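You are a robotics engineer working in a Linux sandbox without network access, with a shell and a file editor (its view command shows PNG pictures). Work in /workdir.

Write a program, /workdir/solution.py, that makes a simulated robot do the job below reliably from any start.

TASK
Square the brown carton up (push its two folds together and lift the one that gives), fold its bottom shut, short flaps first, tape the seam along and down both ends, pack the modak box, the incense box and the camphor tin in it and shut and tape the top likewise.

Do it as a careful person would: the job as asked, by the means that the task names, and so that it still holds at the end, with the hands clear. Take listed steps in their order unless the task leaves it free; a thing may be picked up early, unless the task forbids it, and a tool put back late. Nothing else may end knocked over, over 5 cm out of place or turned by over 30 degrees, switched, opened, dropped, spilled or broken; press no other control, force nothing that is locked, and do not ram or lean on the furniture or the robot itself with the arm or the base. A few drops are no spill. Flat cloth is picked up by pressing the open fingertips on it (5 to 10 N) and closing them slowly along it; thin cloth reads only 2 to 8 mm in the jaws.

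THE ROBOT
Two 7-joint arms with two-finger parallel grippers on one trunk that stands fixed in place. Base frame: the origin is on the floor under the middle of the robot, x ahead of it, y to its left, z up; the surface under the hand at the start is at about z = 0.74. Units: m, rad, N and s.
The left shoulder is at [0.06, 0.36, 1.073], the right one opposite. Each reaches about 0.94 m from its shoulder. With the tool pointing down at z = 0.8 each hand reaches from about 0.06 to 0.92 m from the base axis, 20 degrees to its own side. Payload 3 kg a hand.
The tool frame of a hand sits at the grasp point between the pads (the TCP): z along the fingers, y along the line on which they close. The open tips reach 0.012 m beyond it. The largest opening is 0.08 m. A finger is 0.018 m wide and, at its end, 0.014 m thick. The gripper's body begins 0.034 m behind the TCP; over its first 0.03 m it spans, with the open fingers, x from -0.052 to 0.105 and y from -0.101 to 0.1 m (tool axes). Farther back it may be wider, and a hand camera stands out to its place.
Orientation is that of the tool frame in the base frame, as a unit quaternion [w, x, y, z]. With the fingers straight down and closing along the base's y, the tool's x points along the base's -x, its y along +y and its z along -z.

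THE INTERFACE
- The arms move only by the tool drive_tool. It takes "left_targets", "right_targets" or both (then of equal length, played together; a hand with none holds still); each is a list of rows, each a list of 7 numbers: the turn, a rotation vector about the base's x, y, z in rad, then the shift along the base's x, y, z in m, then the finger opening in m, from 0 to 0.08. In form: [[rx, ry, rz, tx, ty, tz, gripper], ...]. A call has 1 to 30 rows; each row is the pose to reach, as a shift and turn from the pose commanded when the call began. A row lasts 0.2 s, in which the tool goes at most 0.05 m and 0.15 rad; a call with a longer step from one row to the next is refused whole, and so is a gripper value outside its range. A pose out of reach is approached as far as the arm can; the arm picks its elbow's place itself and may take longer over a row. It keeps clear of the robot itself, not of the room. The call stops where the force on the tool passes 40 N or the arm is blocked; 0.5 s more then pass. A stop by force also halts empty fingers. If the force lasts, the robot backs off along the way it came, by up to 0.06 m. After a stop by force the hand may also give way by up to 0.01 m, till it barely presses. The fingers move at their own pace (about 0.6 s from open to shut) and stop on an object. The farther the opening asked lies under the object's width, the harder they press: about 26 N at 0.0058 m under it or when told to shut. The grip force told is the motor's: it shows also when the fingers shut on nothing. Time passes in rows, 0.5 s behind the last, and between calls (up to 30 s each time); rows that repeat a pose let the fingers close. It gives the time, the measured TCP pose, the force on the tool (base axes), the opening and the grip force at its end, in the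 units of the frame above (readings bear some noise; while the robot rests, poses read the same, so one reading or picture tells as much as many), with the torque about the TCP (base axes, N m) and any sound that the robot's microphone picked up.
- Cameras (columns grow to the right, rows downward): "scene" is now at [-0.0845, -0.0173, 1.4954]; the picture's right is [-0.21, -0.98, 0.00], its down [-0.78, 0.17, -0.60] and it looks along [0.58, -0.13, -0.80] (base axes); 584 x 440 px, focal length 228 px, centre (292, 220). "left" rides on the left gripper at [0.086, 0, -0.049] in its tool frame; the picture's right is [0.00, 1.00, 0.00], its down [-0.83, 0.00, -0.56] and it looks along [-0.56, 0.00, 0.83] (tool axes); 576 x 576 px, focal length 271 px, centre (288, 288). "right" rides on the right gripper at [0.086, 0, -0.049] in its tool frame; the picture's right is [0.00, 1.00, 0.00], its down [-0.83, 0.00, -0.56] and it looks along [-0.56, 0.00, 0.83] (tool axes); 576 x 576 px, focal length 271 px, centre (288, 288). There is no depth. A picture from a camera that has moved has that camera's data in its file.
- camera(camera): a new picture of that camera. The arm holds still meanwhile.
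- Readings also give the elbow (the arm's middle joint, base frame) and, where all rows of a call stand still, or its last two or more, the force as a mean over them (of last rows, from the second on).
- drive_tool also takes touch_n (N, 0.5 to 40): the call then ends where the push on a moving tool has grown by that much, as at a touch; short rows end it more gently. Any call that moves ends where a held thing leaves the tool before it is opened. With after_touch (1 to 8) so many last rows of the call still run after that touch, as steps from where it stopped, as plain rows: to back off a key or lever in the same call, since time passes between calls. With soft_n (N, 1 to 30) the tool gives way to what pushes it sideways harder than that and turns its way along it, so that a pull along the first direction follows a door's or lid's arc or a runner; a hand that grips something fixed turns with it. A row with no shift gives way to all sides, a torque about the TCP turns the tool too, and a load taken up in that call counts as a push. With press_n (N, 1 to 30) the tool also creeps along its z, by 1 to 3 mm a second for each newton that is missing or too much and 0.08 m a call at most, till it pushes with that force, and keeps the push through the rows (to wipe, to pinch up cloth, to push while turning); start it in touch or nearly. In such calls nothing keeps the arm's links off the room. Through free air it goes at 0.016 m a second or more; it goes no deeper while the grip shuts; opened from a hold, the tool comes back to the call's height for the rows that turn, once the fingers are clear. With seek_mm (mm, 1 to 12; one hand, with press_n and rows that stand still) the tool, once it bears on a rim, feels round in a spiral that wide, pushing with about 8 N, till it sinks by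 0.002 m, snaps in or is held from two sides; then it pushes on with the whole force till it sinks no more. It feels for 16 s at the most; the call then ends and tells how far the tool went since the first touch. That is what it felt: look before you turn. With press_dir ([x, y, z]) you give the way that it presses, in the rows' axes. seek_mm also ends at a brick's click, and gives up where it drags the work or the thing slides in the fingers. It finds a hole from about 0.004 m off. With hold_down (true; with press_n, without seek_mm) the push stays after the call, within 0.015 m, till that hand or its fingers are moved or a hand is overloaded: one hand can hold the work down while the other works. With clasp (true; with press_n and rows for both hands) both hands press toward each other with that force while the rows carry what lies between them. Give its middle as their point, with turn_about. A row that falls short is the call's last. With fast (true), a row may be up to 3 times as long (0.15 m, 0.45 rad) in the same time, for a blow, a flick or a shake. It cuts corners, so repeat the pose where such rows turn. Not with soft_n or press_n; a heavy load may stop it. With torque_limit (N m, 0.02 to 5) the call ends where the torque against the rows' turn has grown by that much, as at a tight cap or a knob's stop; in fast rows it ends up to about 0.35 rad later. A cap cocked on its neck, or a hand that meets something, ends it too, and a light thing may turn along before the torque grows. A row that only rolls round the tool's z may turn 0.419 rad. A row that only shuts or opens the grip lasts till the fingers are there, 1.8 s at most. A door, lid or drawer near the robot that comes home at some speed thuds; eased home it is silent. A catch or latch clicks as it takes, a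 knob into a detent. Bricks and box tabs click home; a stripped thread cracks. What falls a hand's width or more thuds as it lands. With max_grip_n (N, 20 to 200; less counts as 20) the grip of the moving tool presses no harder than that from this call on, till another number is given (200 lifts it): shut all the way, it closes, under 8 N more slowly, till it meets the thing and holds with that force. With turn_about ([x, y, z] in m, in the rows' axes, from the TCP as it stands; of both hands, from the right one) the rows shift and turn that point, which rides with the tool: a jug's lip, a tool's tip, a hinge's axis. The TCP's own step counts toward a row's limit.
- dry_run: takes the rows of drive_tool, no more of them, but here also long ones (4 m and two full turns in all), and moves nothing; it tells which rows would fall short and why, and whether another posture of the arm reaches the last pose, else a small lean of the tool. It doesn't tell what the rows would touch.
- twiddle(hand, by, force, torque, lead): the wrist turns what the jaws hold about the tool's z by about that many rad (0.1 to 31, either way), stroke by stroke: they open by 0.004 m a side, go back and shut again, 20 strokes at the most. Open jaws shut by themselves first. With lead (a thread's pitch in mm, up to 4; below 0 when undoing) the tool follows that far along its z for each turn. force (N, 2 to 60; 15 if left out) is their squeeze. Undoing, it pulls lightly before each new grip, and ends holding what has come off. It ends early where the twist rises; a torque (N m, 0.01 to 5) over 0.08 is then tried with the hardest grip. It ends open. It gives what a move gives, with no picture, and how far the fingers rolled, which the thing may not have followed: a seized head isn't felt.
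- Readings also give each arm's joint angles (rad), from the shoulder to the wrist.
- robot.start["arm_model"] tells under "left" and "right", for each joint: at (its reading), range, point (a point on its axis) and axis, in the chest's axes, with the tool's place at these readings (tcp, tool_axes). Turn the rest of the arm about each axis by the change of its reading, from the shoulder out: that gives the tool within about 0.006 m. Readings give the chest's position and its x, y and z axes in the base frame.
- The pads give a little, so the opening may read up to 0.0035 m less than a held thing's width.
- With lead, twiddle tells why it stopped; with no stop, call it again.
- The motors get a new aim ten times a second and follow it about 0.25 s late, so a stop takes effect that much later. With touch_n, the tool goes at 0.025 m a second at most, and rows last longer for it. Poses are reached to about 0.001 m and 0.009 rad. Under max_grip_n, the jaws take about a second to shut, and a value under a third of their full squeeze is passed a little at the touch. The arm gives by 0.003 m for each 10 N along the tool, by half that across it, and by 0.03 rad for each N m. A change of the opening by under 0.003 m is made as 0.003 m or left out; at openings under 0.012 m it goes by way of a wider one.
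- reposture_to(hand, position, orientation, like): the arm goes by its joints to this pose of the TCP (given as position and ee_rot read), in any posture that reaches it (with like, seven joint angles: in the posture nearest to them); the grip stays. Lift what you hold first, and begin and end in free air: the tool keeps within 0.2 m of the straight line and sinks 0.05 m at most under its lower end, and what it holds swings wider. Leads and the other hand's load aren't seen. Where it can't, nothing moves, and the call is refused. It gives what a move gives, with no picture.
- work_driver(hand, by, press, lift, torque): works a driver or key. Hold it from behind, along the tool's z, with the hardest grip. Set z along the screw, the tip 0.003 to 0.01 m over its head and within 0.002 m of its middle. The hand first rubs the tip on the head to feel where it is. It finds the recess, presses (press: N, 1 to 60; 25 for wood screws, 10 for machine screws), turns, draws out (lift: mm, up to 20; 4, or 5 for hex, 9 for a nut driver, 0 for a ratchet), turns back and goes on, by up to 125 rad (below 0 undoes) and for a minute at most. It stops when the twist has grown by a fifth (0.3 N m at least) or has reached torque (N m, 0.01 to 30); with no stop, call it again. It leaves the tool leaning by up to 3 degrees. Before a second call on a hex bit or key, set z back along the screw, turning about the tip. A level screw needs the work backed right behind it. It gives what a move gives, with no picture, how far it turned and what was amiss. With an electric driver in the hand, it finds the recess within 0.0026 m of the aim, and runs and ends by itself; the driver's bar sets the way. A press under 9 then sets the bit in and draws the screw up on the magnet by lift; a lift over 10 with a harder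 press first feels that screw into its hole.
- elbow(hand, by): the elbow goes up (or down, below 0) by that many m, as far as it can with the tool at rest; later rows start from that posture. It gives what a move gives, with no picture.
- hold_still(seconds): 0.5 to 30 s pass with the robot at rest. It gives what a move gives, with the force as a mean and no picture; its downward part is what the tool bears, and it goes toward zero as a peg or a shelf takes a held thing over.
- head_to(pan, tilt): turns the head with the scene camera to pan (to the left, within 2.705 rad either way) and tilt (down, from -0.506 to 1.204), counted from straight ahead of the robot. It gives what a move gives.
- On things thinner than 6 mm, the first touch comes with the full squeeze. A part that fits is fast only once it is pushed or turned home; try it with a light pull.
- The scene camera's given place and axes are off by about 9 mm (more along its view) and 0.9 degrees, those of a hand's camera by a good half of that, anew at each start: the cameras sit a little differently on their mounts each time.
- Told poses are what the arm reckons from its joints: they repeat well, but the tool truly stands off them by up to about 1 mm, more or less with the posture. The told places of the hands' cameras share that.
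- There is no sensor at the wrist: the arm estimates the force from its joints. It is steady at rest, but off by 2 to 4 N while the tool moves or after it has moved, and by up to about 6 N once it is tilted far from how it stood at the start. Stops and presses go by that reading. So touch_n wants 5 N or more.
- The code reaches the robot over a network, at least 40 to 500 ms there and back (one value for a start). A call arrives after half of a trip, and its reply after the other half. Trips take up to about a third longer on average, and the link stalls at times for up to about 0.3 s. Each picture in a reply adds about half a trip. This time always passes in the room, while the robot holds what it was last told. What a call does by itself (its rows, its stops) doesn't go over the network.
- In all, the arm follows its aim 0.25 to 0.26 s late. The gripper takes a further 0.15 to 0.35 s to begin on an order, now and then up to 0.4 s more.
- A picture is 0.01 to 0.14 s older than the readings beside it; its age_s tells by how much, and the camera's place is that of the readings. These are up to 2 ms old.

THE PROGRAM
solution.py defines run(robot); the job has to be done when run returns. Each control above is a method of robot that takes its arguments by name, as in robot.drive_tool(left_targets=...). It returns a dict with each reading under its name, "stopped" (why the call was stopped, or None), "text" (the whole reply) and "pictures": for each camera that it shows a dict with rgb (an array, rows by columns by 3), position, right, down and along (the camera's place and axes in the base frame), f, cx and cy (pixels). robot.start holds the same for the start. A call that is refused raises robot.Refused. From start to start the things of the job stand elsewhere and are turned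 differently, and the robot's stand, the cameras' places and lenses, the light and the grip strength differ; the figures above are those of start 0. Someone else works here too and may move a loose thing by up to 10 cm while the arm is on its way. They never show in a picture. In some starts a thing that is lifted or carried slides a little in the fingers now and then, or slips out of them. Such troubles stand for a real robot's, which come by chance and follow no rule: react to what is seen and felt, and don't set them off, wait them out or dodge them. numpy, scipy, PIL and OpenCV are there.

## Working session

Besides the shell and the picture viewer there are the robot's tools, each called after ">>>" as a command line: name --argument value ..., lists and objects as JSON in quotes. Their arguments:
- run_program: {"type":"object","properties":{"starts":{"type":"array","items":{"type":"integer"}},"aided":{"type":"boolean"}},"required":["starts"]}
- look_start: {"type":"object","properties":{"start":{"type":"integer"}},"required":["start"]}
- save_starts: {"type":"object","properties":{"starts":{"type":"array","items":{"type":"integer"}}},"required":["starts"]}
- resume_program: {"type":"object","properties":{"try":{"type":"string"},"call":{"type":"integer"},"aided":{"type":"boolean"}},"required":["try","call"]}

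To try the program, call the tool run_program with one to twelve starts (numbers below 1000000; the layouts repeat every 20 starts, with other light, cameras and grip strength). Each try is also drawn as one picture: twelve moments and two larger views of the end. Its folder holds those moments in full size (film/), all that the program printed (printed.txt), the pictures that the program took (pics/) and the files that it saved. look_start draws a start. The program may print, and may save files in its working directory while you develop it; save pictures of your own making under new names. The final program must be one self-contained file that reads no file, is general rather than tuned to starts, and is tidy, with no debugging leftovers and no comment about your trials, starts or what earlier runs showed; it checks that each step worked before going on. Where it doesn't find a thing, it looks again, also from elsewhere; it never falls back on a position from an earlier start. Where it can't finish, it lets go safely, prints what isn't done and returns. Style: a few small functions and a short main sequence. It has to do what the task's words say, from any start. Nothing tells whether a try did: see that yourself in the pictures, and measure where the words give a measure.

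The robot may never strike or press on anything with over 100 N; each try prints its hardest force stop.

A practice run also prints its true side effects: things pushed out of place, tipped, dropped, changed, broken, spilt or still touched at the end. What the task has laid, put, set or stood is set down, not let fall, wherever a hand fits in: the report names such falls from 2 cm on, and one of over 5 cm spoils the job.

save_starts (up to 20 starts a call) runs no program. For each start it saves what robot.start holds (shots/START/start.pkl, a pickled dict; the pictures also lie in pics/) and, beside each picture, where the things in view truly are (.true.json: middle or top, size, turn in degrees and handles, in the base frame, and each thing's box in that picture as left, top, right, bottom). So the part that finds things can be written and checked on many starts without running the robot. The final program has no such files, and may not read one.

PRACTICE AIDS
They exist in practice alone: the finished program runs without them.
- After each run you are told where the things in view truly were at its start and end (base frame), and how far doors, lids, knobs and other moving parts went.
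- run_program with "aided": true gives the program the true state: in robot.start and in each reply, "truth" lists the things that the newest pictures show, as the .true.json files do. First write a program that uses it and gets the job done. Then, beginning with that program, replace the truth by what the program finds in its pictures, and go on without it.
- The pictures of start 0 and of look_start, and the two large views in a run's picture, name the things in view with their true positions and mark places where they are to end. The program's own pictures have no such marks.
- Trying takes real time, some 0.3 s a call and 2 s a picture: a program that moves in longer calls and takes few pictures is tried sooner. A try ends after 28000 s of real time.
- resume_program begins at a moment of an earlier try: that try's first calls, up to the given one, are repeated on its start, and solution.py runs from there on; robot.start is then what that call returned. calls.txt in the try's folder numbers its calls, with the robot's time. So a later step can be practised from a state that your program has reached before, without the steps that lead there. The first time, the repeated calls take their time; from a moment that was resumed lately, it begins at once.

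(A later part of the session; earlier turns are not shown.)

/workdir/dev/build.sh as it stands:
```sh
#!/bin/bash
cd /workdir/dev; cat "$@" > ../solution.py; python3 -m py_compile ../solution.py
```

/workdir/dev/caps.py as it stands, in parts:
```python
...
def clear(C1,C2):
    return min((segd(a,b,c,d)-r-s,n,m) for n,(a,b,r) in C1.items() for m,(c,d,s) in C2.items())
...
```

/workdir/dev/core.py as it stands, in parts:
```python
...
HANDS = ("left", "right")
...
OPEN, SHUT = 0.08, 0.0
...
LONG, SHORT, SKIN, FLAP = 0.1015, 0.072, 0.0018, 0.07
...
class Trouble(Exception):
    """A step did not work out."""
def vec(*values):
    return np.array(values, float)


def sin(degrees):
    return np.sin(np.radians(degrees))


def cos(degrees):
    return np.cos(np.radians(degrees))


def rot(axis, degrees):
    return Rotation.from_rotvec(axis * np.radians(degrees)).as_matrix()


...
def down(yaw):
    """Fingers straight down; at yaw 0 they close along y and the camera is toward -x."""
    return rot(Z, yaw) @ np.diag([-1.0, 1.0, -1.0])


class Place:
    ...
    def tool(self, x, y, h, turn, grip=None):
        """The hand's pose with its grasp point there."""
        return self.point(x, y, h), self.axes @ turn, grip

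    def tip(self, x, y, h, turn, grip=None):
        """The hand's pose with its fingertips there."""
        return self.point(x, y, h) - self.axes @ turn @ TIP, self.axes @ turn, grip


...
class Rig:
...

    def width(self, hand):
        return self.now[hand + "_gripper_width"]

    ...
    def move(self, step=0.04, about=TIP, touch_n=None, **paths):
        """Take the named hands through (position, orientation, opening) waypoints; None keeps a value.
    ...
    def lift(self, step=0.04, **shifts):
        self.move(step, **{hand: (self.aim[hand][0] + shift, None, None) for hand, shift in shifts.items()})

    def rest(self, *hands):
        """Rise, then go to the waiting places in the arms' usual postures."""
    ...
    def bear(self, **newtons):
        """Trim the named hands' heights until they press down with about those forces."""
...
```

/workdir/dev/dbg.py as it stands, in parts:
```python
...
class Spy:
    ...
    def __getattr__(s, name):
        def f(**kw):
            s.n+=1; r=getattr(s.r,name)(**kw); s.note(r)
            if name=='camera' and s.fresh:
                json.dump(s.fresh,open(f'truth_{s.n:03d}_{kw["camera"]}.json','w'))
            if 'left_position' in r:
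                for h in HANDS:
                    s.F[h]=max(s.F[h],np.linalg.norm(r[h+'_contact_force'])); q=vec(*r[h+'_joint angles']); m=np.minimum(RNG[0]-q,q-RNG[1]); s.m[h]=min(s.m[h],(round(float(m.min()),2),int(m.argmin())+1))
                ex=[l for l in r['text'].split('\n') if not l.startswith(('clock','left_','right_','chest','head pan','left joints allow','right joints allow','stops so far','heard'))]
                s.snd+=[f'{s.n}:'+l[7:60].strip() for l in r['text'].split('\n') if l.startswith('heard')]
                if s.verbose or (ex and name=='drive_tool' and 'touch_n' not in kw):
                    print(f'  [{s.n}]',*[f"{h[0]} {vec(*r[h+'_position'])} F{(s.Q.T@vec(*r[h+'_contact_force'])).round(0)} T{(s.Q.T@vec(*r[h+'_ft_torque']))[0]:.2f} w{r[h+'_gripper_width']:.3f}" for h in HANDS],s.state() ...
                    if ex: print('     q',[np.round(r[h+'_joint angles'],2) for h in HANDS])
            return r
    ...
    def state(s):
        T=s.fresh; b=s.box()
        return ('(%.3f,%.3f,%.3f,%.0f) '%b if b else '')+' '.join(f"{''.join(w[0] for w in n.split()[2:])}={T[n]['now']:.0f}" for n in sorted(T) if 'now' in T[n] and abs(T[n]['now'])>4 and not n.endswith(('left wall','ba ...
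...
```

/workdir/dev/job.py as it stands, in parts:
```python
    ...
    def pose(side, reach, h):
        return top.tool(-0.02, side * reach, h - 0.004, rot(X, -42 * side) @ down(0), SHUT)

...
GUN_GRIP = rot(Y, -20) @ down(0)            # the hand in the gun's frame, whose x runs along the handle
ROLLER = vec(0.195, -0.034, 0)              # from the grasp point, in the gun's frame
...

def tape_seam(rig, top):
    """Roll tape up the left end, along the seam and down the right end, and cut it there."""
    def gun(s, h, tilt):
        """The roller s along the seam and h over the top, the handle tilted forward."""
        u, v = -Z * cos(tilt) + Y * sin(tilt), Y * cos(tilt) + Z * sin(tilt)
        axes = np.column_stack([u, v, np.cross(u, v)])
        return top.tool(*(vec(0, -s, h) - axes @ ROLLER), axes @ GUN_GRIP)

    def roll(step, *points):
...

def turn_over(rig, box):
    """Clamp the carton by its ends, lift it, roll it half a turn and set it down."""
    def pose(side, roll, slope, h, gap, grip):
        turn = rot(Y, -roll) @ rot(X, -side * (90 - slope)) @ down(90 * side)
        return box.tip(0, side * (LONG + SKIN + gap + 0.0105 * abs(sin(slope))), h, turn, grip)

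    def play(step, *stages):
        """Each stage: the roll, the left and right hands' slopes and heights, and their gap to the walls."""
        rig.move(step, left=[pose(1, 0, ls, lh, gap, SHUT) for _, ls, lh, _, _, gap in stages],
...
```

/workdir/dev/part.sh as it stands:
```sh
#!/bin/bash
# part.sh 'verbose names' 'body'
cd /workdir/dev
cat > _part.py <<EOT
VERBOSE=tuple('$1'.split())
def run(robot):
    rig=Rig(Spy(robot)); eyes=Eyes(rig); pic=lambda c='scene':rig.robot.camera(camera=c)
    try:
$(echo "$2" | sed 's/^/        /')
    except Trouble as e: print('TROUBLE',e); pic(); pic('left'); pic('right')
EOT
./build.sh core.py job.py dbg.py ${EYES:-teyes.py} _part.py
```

View /workdir/pics/a.png

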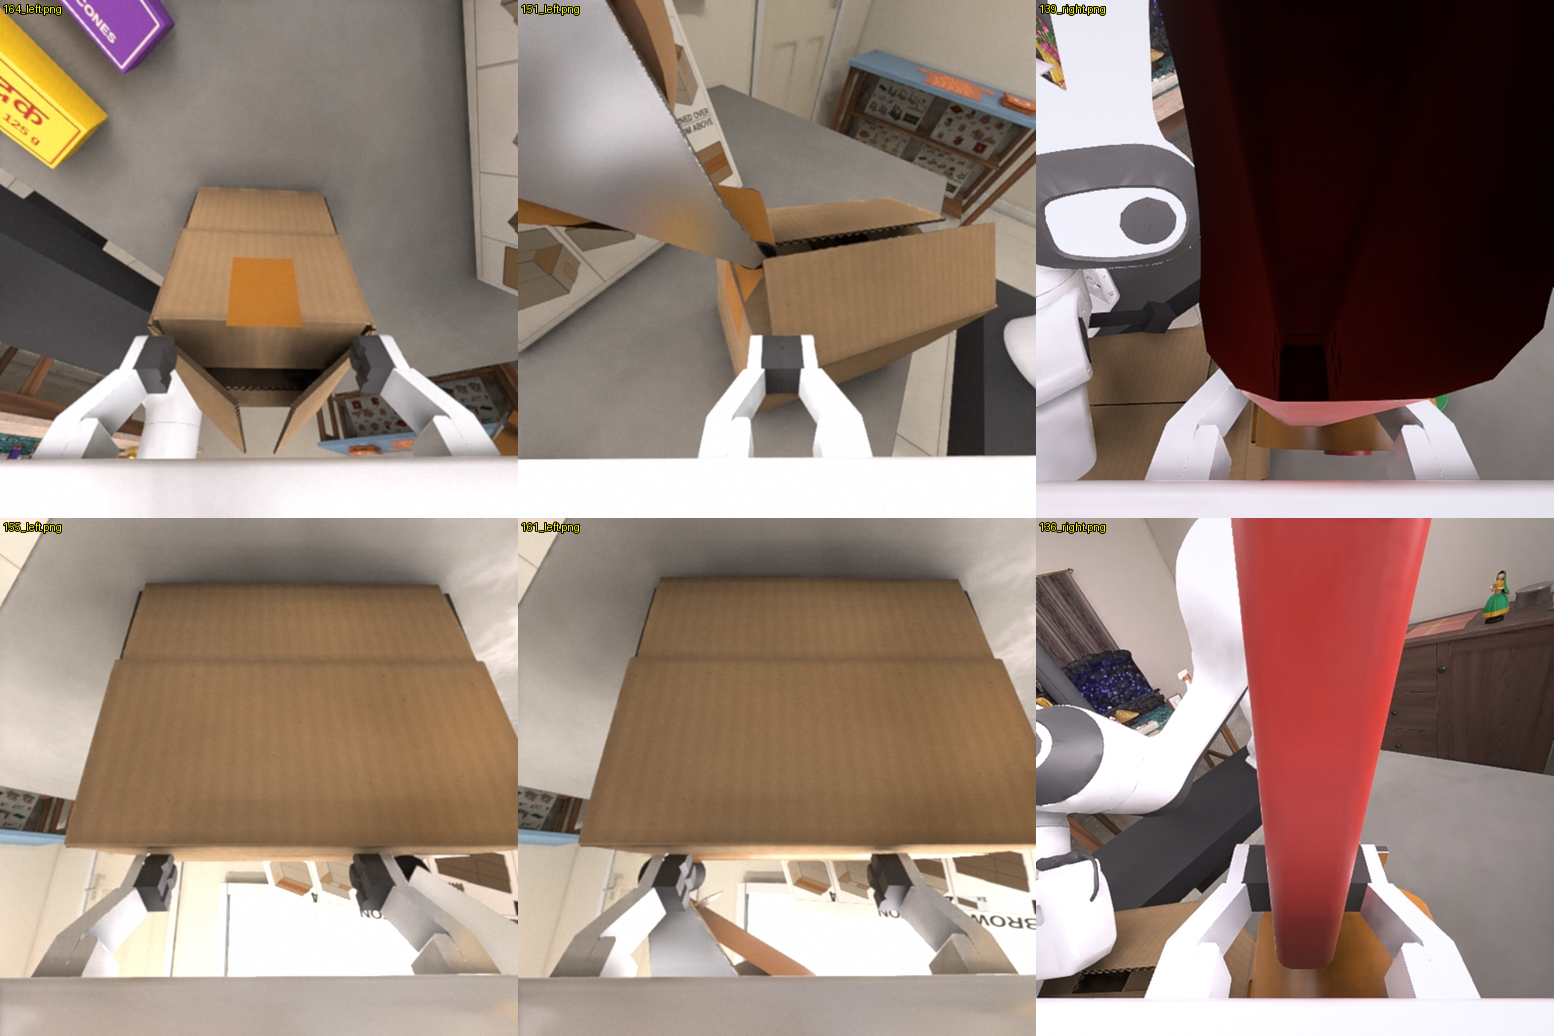

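```bash
cd /workdir/dev; python3 - <<'EOF'
s=open('core.py').read()
s=s.replace('''    def width(self, hand):''','''    def torque(self, hand):
        return vec(*self.now[hand + "_ft_torque"])

    def width(self, hand):''')
open('core.py','w').write(s)
s=open('job.py').read()
a=s.index('def tape_seam('); b=s.index('def turn_over(')
s=s[:a]+'''class Stroke:
    """The gun's roller over a carton's seam: s along it from the middle to the right, h over the top."""

    def __init__(self, rig, top):
        self.rig, self.top, self.roller, self.shift = rig, top, ROLLER.copy(), 0.0

    def roll(self, step, *points, aside=0.0, touch_n=None):
        """Go through (s, h, tilt) points, where tilt leans the handle forward."""
        path = []
        for s, h, tilt in points:
            axes = rot(X, tilt) @ np.column_stack([-Z, Y, X])
            path.append(self.top.tool(*(vec(aside, -s - self.shift, h) - axes @ self.roller), axes @ GUN_GRIP))
        return self.rig.move(step, GUN_GRIP.T @ self.roller, touch_n, right=path)

    def twist(self):
        return self.rig.torque("right") @ self.top.axes[:, 0]

    def feel_top(self):
        """Touch the top beside the seam, to learn how far the roller stands out of the hand."""
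        self.roll(0.02, (-0.08, 0.035, -15), aside=0.047)
        if not self.roll(0.0012, (-0.08, -0.004, -15), aside=0.047, touch_n=6):
            raise Trouble("the roller does not find the carton's top")
        position, turn = self.rig.pose("right")
        self.roller[0] += ((position + turn @ GUN_GRIP.T @ self.roller)[2] - self.top.z - 0.0135) / cos(15)
        self.roll(0.01, (-0.08, 0.03, -15), aside=0.047)

    def press_end(self, point, free, twist):
        """Shift the stroke until the end wall twists the hand by so much more than the free reading."""
        for _ in range(8):
            self.roll(0.004, point)
            lack = twist - (self.twist() - free)
            if abs(lack) < 0.1:
                return
            self.shift += np.clip(lack * 0.008, -0.004, 0.004)
        raise Trouble("the roller does not find the carton's end")


def tape_seam(rig, top):
    """Roll tape up the left end, along the seam and down the right end, and cut it there."""
    stroke = Stroke(rig, top)
    astride, aside = rot(Z, -45) @ rot(Y, -30) @ down(0), rot(Y, -35) @ down(0)
    rig.move(left=top.tip(-0.14, 0.08, 0.17, astride, OPEN))
    stroke.roll(0.03, (0.05, 0.1, 0), (-0.14, 0.08, -15))
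    rig.move(left=[top.tip(-0.05, -0.055, 0.12, astride), top.tip(0, -0.055, 0.06, astride)])
    rig.move(0.01, left=top.tip(0, -0.055, 0.001, astride))
    rig.bear(left=22)
    stroke.feel_top()
    print("du", stroke.roller - ROLLER)
    stroke.roll(0.015, (-0.135, 0.03, -15), (-0.135, -0.05, -15))
    stroke.roll(0.005, (-0.127, -0.05, -15))
    free = stroke.twist()
    stroke.shift -= 0.004
    stroke.press_end((-0.107, -0.05, -15), free, 1.0)
    print("shift", stroke.shift)
    rig.heard.clear()
    stroke.roll(0.005, (-0.106, 0, -15))
    stroke.roll(0.003, (-0.106, 0.007, -15), (-0.1, 0.0105, -15), (-0.09, 0.0105, -15))
    stroke.roll(0.005, (-0.065, 0.0105, -15))
    rig.move(0.005, left=top.tip(0, -0.055, 0.03, astride))
    rig.move(0.01, left=[top.tip(-0.055, -0.02, 0.03, aside), top.tip(-0.055, -0.02, 0.006, aside)])
    rig.bear(left=18)
    stroke.roll(0.008, (-0.03, 0.01, -10), (0.03, 0.01, -5), (0.09, 0.01, 0))
    stroke.roll(0.012, (0.09, 0.011, 46))
    for a in (0, 30, 60, 90):
        stroke.roll(0.004, (LONG + SKIN + 0.0125 * sin(a), 0.0115 * cos(a), 46))
    stroke.roll(0.005, (0.112, -0.01, 46))
    stroke.roll(0.005, (0.112, -0.05, 46))
    stroke.roll(0.005, (0.112, -0.05, 32))
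    stroke.roll(0.005, (0.125, -0.048, 30), (0.16, -0.04, 25))
    stroke.roll(0.03, (0.18, 0.1, 10))
    rig.lift(0.02, left=0.06 * Z)
    rig.rest("left")


'''+s[b:]
open('job.py','w').write(s)
s=open('dbg.py').read()
s=s.replace("w{r[h+'_gripper_width']:.3f}\" for h in HANDS]","w{r[h+'_gripper_width']:.4f}\" for h in (HANDS if not s.brief else [s.brief]) ]").replace("if s.verbose or (ex","if (s.verbose and (not s.brief or s.brief+'_targets' in kw)) or (ex").replace("s.state()[:22 if s.brief else 99]","s.state()[:0 if s.brief else 99]")
open('dbg.py','w').write(s)
EOF
./part.sh 'tape_seam' 'box=Place(.412,-.161,-35); rig.aim["right"][2]=0; rig.robot.brief="right"; tape_seam(rig,box.raised(UPTURNED_TOP)); lay_gun(rig,Place(.4204,-.526,10)); rig.rest(); inspect(rig,box.raised(UPTURNED_TOP))'
```

```text
(no output)
```

>>> resume_program --try "049_start15" --call 82 --aided true

```text
start 15: the program ran to its end; ended at 221 s after 11 calls; force stops 0; side effects: prasad carton back bottom is still touched; prasad carton front bottom is still touched; tape gun is still touched; picture: runs/054_start15/film.png
truly, at the start (base frame, m): modak box middle [0.37, 0.11, 0.76], turned -90.0 degrees; brown carton inside top [0.417, -0.13, 0.813], turned -90.0 degrees; incense box middle [0.47, 0.11, 0.755], turned -90.0 degrees; camphor tin middle [0.57, 0.11, 0.757], turned -90.0 degrees; carton leaflet middle [0.76, -0.18, 0.873], turned -90.0 degrees; brown carton back top flap middle [0.543, -0.27, 0.751], turned to 0.0 degrees (shut 90.0, open 0.0); brown carton back wall middle [0.46, -0.27, 0.751], turned to 178.0 degrees (shut 90.0, open 0.0); brown carton front top flap middle [0.543, -0.13, 0.742], turned to 0.0 degrees (shut 90.0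, open 0.0); red tape gun middle [0.47, -0.5, 0.769], turned 10.0 degrees; brown carton left top flap middle [0.539, -0.1, 0.748], turned to 0.0 degrees (shut 90.0, open 0.0); brown carton back bottom flap middle [0.376, -0.27, 0.751], turned to 0.0 degrees (shut 90.0, open 0.0); brown carton left wall middle [0.46, -0.1, 0.748], turned to 2.0 degrees (shut 90.0, open 0.0); brown carton front bottom flap middle [0.376, -0.13, 0.742], turned to 0.0 degrees (shut 90.0, open 0.0); brown carton left bottom flap middle [0.38, -0.1, 0.748], turned to 0.0 degrees (shut 90.0, open 0.0)
truly, at the end (base frame, m): brown carton middle [0.355, -0.117, 0.859], turned -125.0 degrees; modak box middle [0.37, 0.11, 0.76], turned -90.0 degrees; brown carton inside top [0.413, -0.159, 0.901], turned -125.0 degrees; incense box middle [0.47, 0.11, 0.755], turned -90.0 degrees; camphor tin middle [0.57, 0.11, 0.757], turned -90.0 degrees; brown carton right bottom flap middle [0.374, -0.216, 0.903], turned to 89.6 degrees (shut 90.0, open 0.0); brown carton back bottom flap middle [0.439, -0.185, 0.909], turned to 87.6 degrees (shut 90.0, open 0.0); brown carton front bottom flap middle [0.384, -0.138, 0.909], turned to 86.9 degrees (shut 90.0, open 0.0); red tape gun middle [0.546, -0.053, 1.045], turned -124.0 degrees; brown carton right wall middle [0.353, -0.244, 0.859], turned to 87.4 degrees (shut 90.0, open 0.0); brown carton back wall middle [0.468, -0.205, 0.859], turned to 92.6 degrees (shut 90.0, open 0.0); brown carton right top flap middle [0.353, -0.244, 0.779], turned to 0.9 degrees (shut 90.0, open 0.0); brown carton front top flap middle [0.356, -0.118, 0.775], turned to 1.9 degrees (shut 90.0, open 0.0); carton leaflet middle [0.76, -0.18, 0.873], turned -90.0 degrees
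truly, parts that move: brown carton back top flap turns from 90 (shut) to 0 (open) degrees: 0 at the start, 0 to 0 on the way, 0 at the end; brown carton back wall turns from 90 (shut) to 0 (open) degrees: 178 at the start, 92.5 to 178 on the way, 92.6 at the end; brown carton front top flap turns from 90 (shut) to 0 (open) degrees: 0 at the start, 0 to 2.5 on the way, 1.9 at the end; brown carton left top flap turns from 90 (shut) to 0 (open) degrees: 0 at the start, -1.3 to 0 on the way, -1.2 at the end; brown carton back bottom flap turns from 90 (shut) to 0 (open) degrees: 0 at the start, 0 to 90.3 on the way, 87.6 at the end; brown carton left wall turns from 90 (shut) to 0 (open) degrees: 2 at the start, 2 to 87.5 on the way, 87.4 at the end; brown carton front bottom flap turns from 90 (shut) to 0 (open) degrees: 0 at the start, 0 to 90.3 on the way, 86.9 at the end; brown carton left bottom flap turns from 90 (shut) to 0 (open) degrees: 0 at the start, 0 to 90 on the way, 89.6 at the end
  [2] r [0.54  0.022 1.166] F[-2. -1. -6.] T0.04 w0.0220  
  [7] r [ 0.544 -0.053  1.122] F[-1.  1. -4.] T-0.04 w0.0220  
  [8] r [ 0.544 -0.054  1.101] F[-2. -0.  0.] T-0.37 w0.0220  stopped in row 21 (right hand): the force on the tool changed by as much as was asked; the commanded pose now lies on the row's line, as far along as the tool got
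     q [array([ 0.91,  0.37,  0.19,  2.15,  0.65,  0.16, -0.94]), array([-0.11,  0.61,  0.51,  1.42,  0.67,  1.96,  1.25])]
tape_seam 0-8 F20/7 (0.411,-0.161,0.859,-35) bbf=88 fbf=87 lbf=90 rbf=90 rw=87
TROUBLE stopped in row 21 (right hand): the force on the tool changed by as much as was asked; the commanded pose now lies on the row's line, as far along as the tool got
```

```bash
cd /workdir/dev; ls -la; cat core.py
```

```text
total 248
drwxr-xr-x 2 agent agent  4096 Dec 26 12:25 .
drwxr-xr-x 8 agent agent  4096 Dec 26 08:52 ..
-rw-r--r-- 1 agent agent   437 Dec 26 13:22 _part.py
-rwxr-xr-x 1 agent agent    93 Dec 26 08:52 build.sh
-rw-r--r-- 1 agent agent  2163 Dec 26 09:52 caps.py
-rw-r--r-- 1 agent agent  7309 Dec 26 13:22 core.py
-rw-r--r-- 1 agent agent  4604 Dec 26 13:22 dbg.py
-rw-r--r-- 1 agent agent   761 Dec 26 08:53 e1.py
-rw-r--r-- 1 agent agent  1180 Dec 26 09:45 e10.py
-rw-r--r-- 1 agent agent  2052 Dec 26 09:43 e11.py
-rw-r--r-- 1 agent agent  1197 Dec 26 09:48 e12.py
-rw-r--r-- 1 agent agent  1601 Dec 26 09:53 e13.py
-rw-r--r-- 1 agent agent  1695 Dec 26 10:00 e14.py
-rw-r--r-- 1 agent agent  1513 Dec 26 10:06 e15.py
-rw-r--r-- 1 agent agent  1349 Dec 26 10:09 e16.py
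-rw-r--r-- 1 agent agent  1539 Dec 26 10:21 e17.py
-rw-r--r-- 1 agent agent  1014 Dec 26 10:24 e18.py
-rw-r--r-- 1 agent agent   991 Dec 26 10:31 e19.py
-rw-r--r-- 1 agent agent  1634 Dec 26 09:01 e2.py
-rw-r--r-- 1 agent agent  1361 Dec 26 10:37 e20.py
-rw-r--r-- 1 agent agent  1136 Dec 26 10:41 e21.py
-rw-r--r-- 1 agent agent  1344 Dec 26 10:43 e22.py
-rw-r--r-- 1 agent agent   439 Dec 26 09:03 e3.py
-rw-r--r-- 1 agent agent  1370 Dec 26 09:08 e4.py
-rw-r--r-- 1 agent agent   965 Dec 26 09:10 e5.py
-rw-r--r-- 1 agent agent   832 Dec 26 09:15 e6.py
-rw-r--r-- 1 agent agent  1239 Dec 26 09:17 e7.py
-rw-r--r-- 1 agent agent  1117 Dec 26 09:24 e8.py
-rw-r--r-- 1 agent agent  1773 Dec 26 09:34 e9.py
-rw-r--r-- 1 agent agent   799 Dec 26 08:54 geo.py
-rw-r--r-- 1 agent agent 17252 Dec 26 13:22 job.py
-rw-r--r-- 1 agent agent   961 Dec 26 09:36 k2.py
-rw-r--r-- 1 agent agent  2111 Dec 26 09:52 k3.py
-rw-r--r-- 1 agent agent  1489 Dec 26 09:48 k4.py
-rw-r--r-- 1 agent agent  1004 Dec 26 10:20 k5.py
-rw-r--r-- 1 agent agent   292 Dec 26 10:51 k6.py
-rw-r--r-- 1 agent agent  2578 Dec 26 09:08 kin.py
-rw-r--r-- 1 agent agent  1066 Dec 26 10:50 lay2.py
-rw-r--r-- 1 agent agent  1204 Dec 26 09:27 layouts.py
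-rw-r--r-- 1 agent agent  5606 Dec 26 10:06 lib.py
-rw-r--r-- 1 agent agent   416 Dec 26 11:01 m1.py
-rw-r--r-- 1 agent agent  1586 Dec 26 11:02 m2.py
-rw-r--r-- 1 agent agent   696 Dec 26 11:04 m3.py
-rw-r--r-- 1 agent agent   432 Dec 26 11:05 m4.py
-rw-r--r-- 1 agent agent  1149 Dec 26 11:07 m5.py
-rw-r--r-- 1 agent agent  2557 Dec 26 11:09 m6.py
-rw-r--r-- 1 agent agent  1709 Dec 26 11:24 m7.py
-rw-r--r-- 1 agent agent   309 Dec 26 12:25 m8.py
-rw-r--r-- 1 agent agent  4543 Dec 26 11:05 mock.py
-rw-r--r-- 1 agent agent   580 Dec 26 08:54 mont.py
-rwxr-xr-x 1 agent agent   401 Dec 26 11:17 part.sh
-rw-r--r-- 1 agent agent   602 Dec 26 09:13 sc.py
-rw-r--r-- 1 agent agent    95 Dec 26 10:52 tail.py
-rw-r--r-- 1 agent agent  2068 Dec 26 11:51 teyes.py
"""Erect a flat carton, tape its bottom, pack three goods in it and tape its top."""
import cv2
import numpy as np
from scipy.optimize import least_squares
from scipy.spatial.transform import Rotation

X, Y, Z = np.eye(3)
HANDS = ("left", "right")
TABLE = 0.74
TIP = np.array([0, 0, 0.0107])      # the fingertips' end in the tool frame
OPEN, SHUT = 0.08, 0.0
CLEAR = 0.29                        # fingertips this far over the table pass over everything

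# The carton: half lengths of its walls, and heights over the table.
LONG, SHORT, SKIN, FLAP = 0.1015, 0.072, 0.0018, 0.07
FLAT_TOP, UPTURNED_TOP, UPRIGHT_TOP = 0.013, 0.167, 0.098
TAPING_YAW = -33                    # the heading at which the right arm can run the whole seam


class Trouble(Exception):
    """A step did not work out."""


def vec(*values):
    return np.array(values, float)


def sin(degrees):
    return np.sin(np.radians(degrees))


def cos(degrees):
    return np.cos(np.radians(degrees))


def rot(axis, degrees):
    return Rotation.from_rotvec(axis * np.radians(degrees)).as_matrix()


def rotvec(matrix):
    return Rotation.from_matrix(matrix).as_rotvec()


def down(yaw):
    """Fingers straight down; at yaw 0 they close along y and the camera is toward -x."""
    return rot(Z, yaw) @ np.diag([-1.0, 1.0, -1.0])


class Place:
    """A frame with an upright z: a thing's middle, its heading and a reference height."""

    def __init__(self, x, y, yaw=0.0, z=TABLE):
        self.x, self.y, self.yaw, self.z = x, y, yaw, z
        self.origin, self.axes = vec(x, y, z), rot(Z, yaw)

    def raised(self, height):
        return Place(self.x, self.y, self.yaw, self.z + height)

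    def turned(self, degrees):
        return Place(self.x, self.y, self.yaw + degrees, self.z)

    def toward(self, other, share):
        mix = (1 - share) * vec(self.x, self.y, self.yaw) + share * vec(other.x, other.y, other.yaw)
        return Place(*mix, self.z)

    def gap(self, other):
        return np.hypot(self.x - other.x, self.y - other.y)

    def point(self, x, y, h):
        return self.origin + self.axes @ vec(x, y, h)

    def tool(self, x, y, h, turn, grip=None):
        """The hand's pose with its grasp point there."""
        return self.point(x, y, h), self.axes @ turn, grip

    def tip(self, x, y, h, turn, grip=None):
        """The hand's pose with its fingertips there."""
        return self.point(x, y, h) - self.axes @ turn @ TIP, self.axes @ turn, grip


REST = {"left": (vec(0.42, 0.20, 1.08), down(-60), [0.5, -0.48, -0.07, 2.53, -0.03, 1.09, -0.6]),
        "right": (vec(0.42, -0.52, 1.08), down(60), [-0.1, -0.5, -0.25, 2.52, -0.15, 1.1, -1.3])}


class Rig:
    """The robot, moved by absolute poses."""

    def __init__(self, robot):
        self.robot, self.now = robot, robot.start
        self.aim = {hand: [*self.pose(hand), min(OPEN, max(SHUT, self.width(hand)))] for hand in HANDS}
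        self.heard = set()

    def pose(self, hand):
        w, x, y, z = self.now[hand + "_ee_rot"]
        return vec(*self.now[hand + "_position"]), Rotation.from_quat([x, y, z, w]).as_matrix()

    def force(self, hand):
        return vec(*self.now[hand + "_contact_force"])

    def torque(self, hand):
        return vec(*self.now[hand + "_ft_torque"])

    def width(self, hand):
        return self.now[hand + "_gripper_width"]

    def rows(self, paths, step, about):
        """Cut the hands' waypoints into rows that are played together."""
        rows, last = {hand: [] for hand in paths}, {hand: self.aim[hand] for hand in paths}
        for i in range(max(map(len, paths.values()))):
            goal = {hand: [old if new is None else new for old, new in zip(last[hand], path[min(i, len(path) - 1)])]
                    for hand, path in paths.items()}
            turn = {hand: rotvec(goal[hand][1] @ last[hand][1].T) for hand in paths}
            count = max(max(np.linalg.norm(goal[hand][0] - last[hand][0]) / step,
                            np.linalg.norm(turn[hand]) / 0.12, 1) for hand in paths)
            for share in np.linspace(0, 1, int(np.ceil(count)) + 1)[1:]:
                for hand in paths:
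                    (p0, r0, _), (p1, r1, grip) = last[hand], goal[hand]
                    r = Rotation.from_rotvec(share * turn[hand]).as_matrix() @ r0
                    rows[hand].append([(1 - share) * (p0 + r0 @ about) + share * (p1 + r1 @ about) - r @ about, r, grip])
            last = goal
        return rows

    def move(self, step=0.04, about=TIP, touch_n=None, **paths):
        """Take the named hands through (position, orientation, opening) waypoints; None keeps a value.

        The point `about` of the tool goes in straight lines. Tells whether a touch ended the move.
        """
        rows = self.rows({hand: path if isinstance(path, list) else [path] for hand, path in paths.items()}, step, about)
        for first in range(0, len(next(iter(rows.values()))), 30):
            batch = {hand: rows[hand][first:first + 30] for hand in rows}
            order = {hand + "_targets": [[*rotvec(r @ self.aim[hand][1].T).tolist(), *(p - self.aim[hand][0]).tolist(), float(grip)]
                                         for p, r, grip in batch[hand]] for hand in rows}
            self.now = self.robot.drive_tool(**order, **({"touch_n": touch_n} if touch_n else {}))
            self.heard.update(line for line in self.now["text"].split("\n") if line.startswith("heard"))
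            self.aim.update({hand: batch[hand][-1] for hand in rows})
            stop = self.now["stopped"] or ("out of reach" in self.now["text"] and "a pose is out of reach")
            if stop:
                self.aim.update({hand: [*self.pose(hand), self.aim[hand][2]] for hand in rows})
                if touch_n and "touch" in stop:
                    return True
                raise Trouble(stop)
        return False

    def grip(self, **openings):
        self.move(**{hand: (None, None, opening) for hand, opening in openings.items()})

    def lift(self, step=0.04, **shifts):
        self.move(step, **{hand: (self.aim[hand][0] + shift, None, None) for hand, shift in shifts.items()})

    def rest(self, *hands):
        """Rise, then go to the waiting places in the arms' usual postures."""
        hands = hands or HANDS
        self.lift(**{hand: Z * max(0, TABLE + CLEAR + 0.02 - self.aim[hand][0][2]) for hand in hands})
        for hand in hands:
            position, turn, joints = REST[hand]
            x, y, z, w = Rotation.from_matrix(turn).as_quat().tolist()
            self.now = self.robot.reposture_to(hand=hand, position=position.tolist(), orientation=[w, x, y, z], like=joints)
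            if self.now["stopped"]:
                self.aim[hand][:2] = self.pose(hand)
                raise Trouble(self.now["stopped"])
            self.aim[hand][:2] = position, turn

    def bear(self, **newtons):
        """Trim the named hands' heights until they press down with about those forces."""
        for _ in range(6):
            excess = {hand: self.force(hand)[2] - push for hand, push in newtons.items()}
            if max(map(abs, excess.values())) < 3:
                return
            self.lift(**{hand: Z * np.clip(e * 0.0003, -0.004, 0.004) for hand, e in excess.items()})
        raise Trouble("the hand finds nothing to press on")
```

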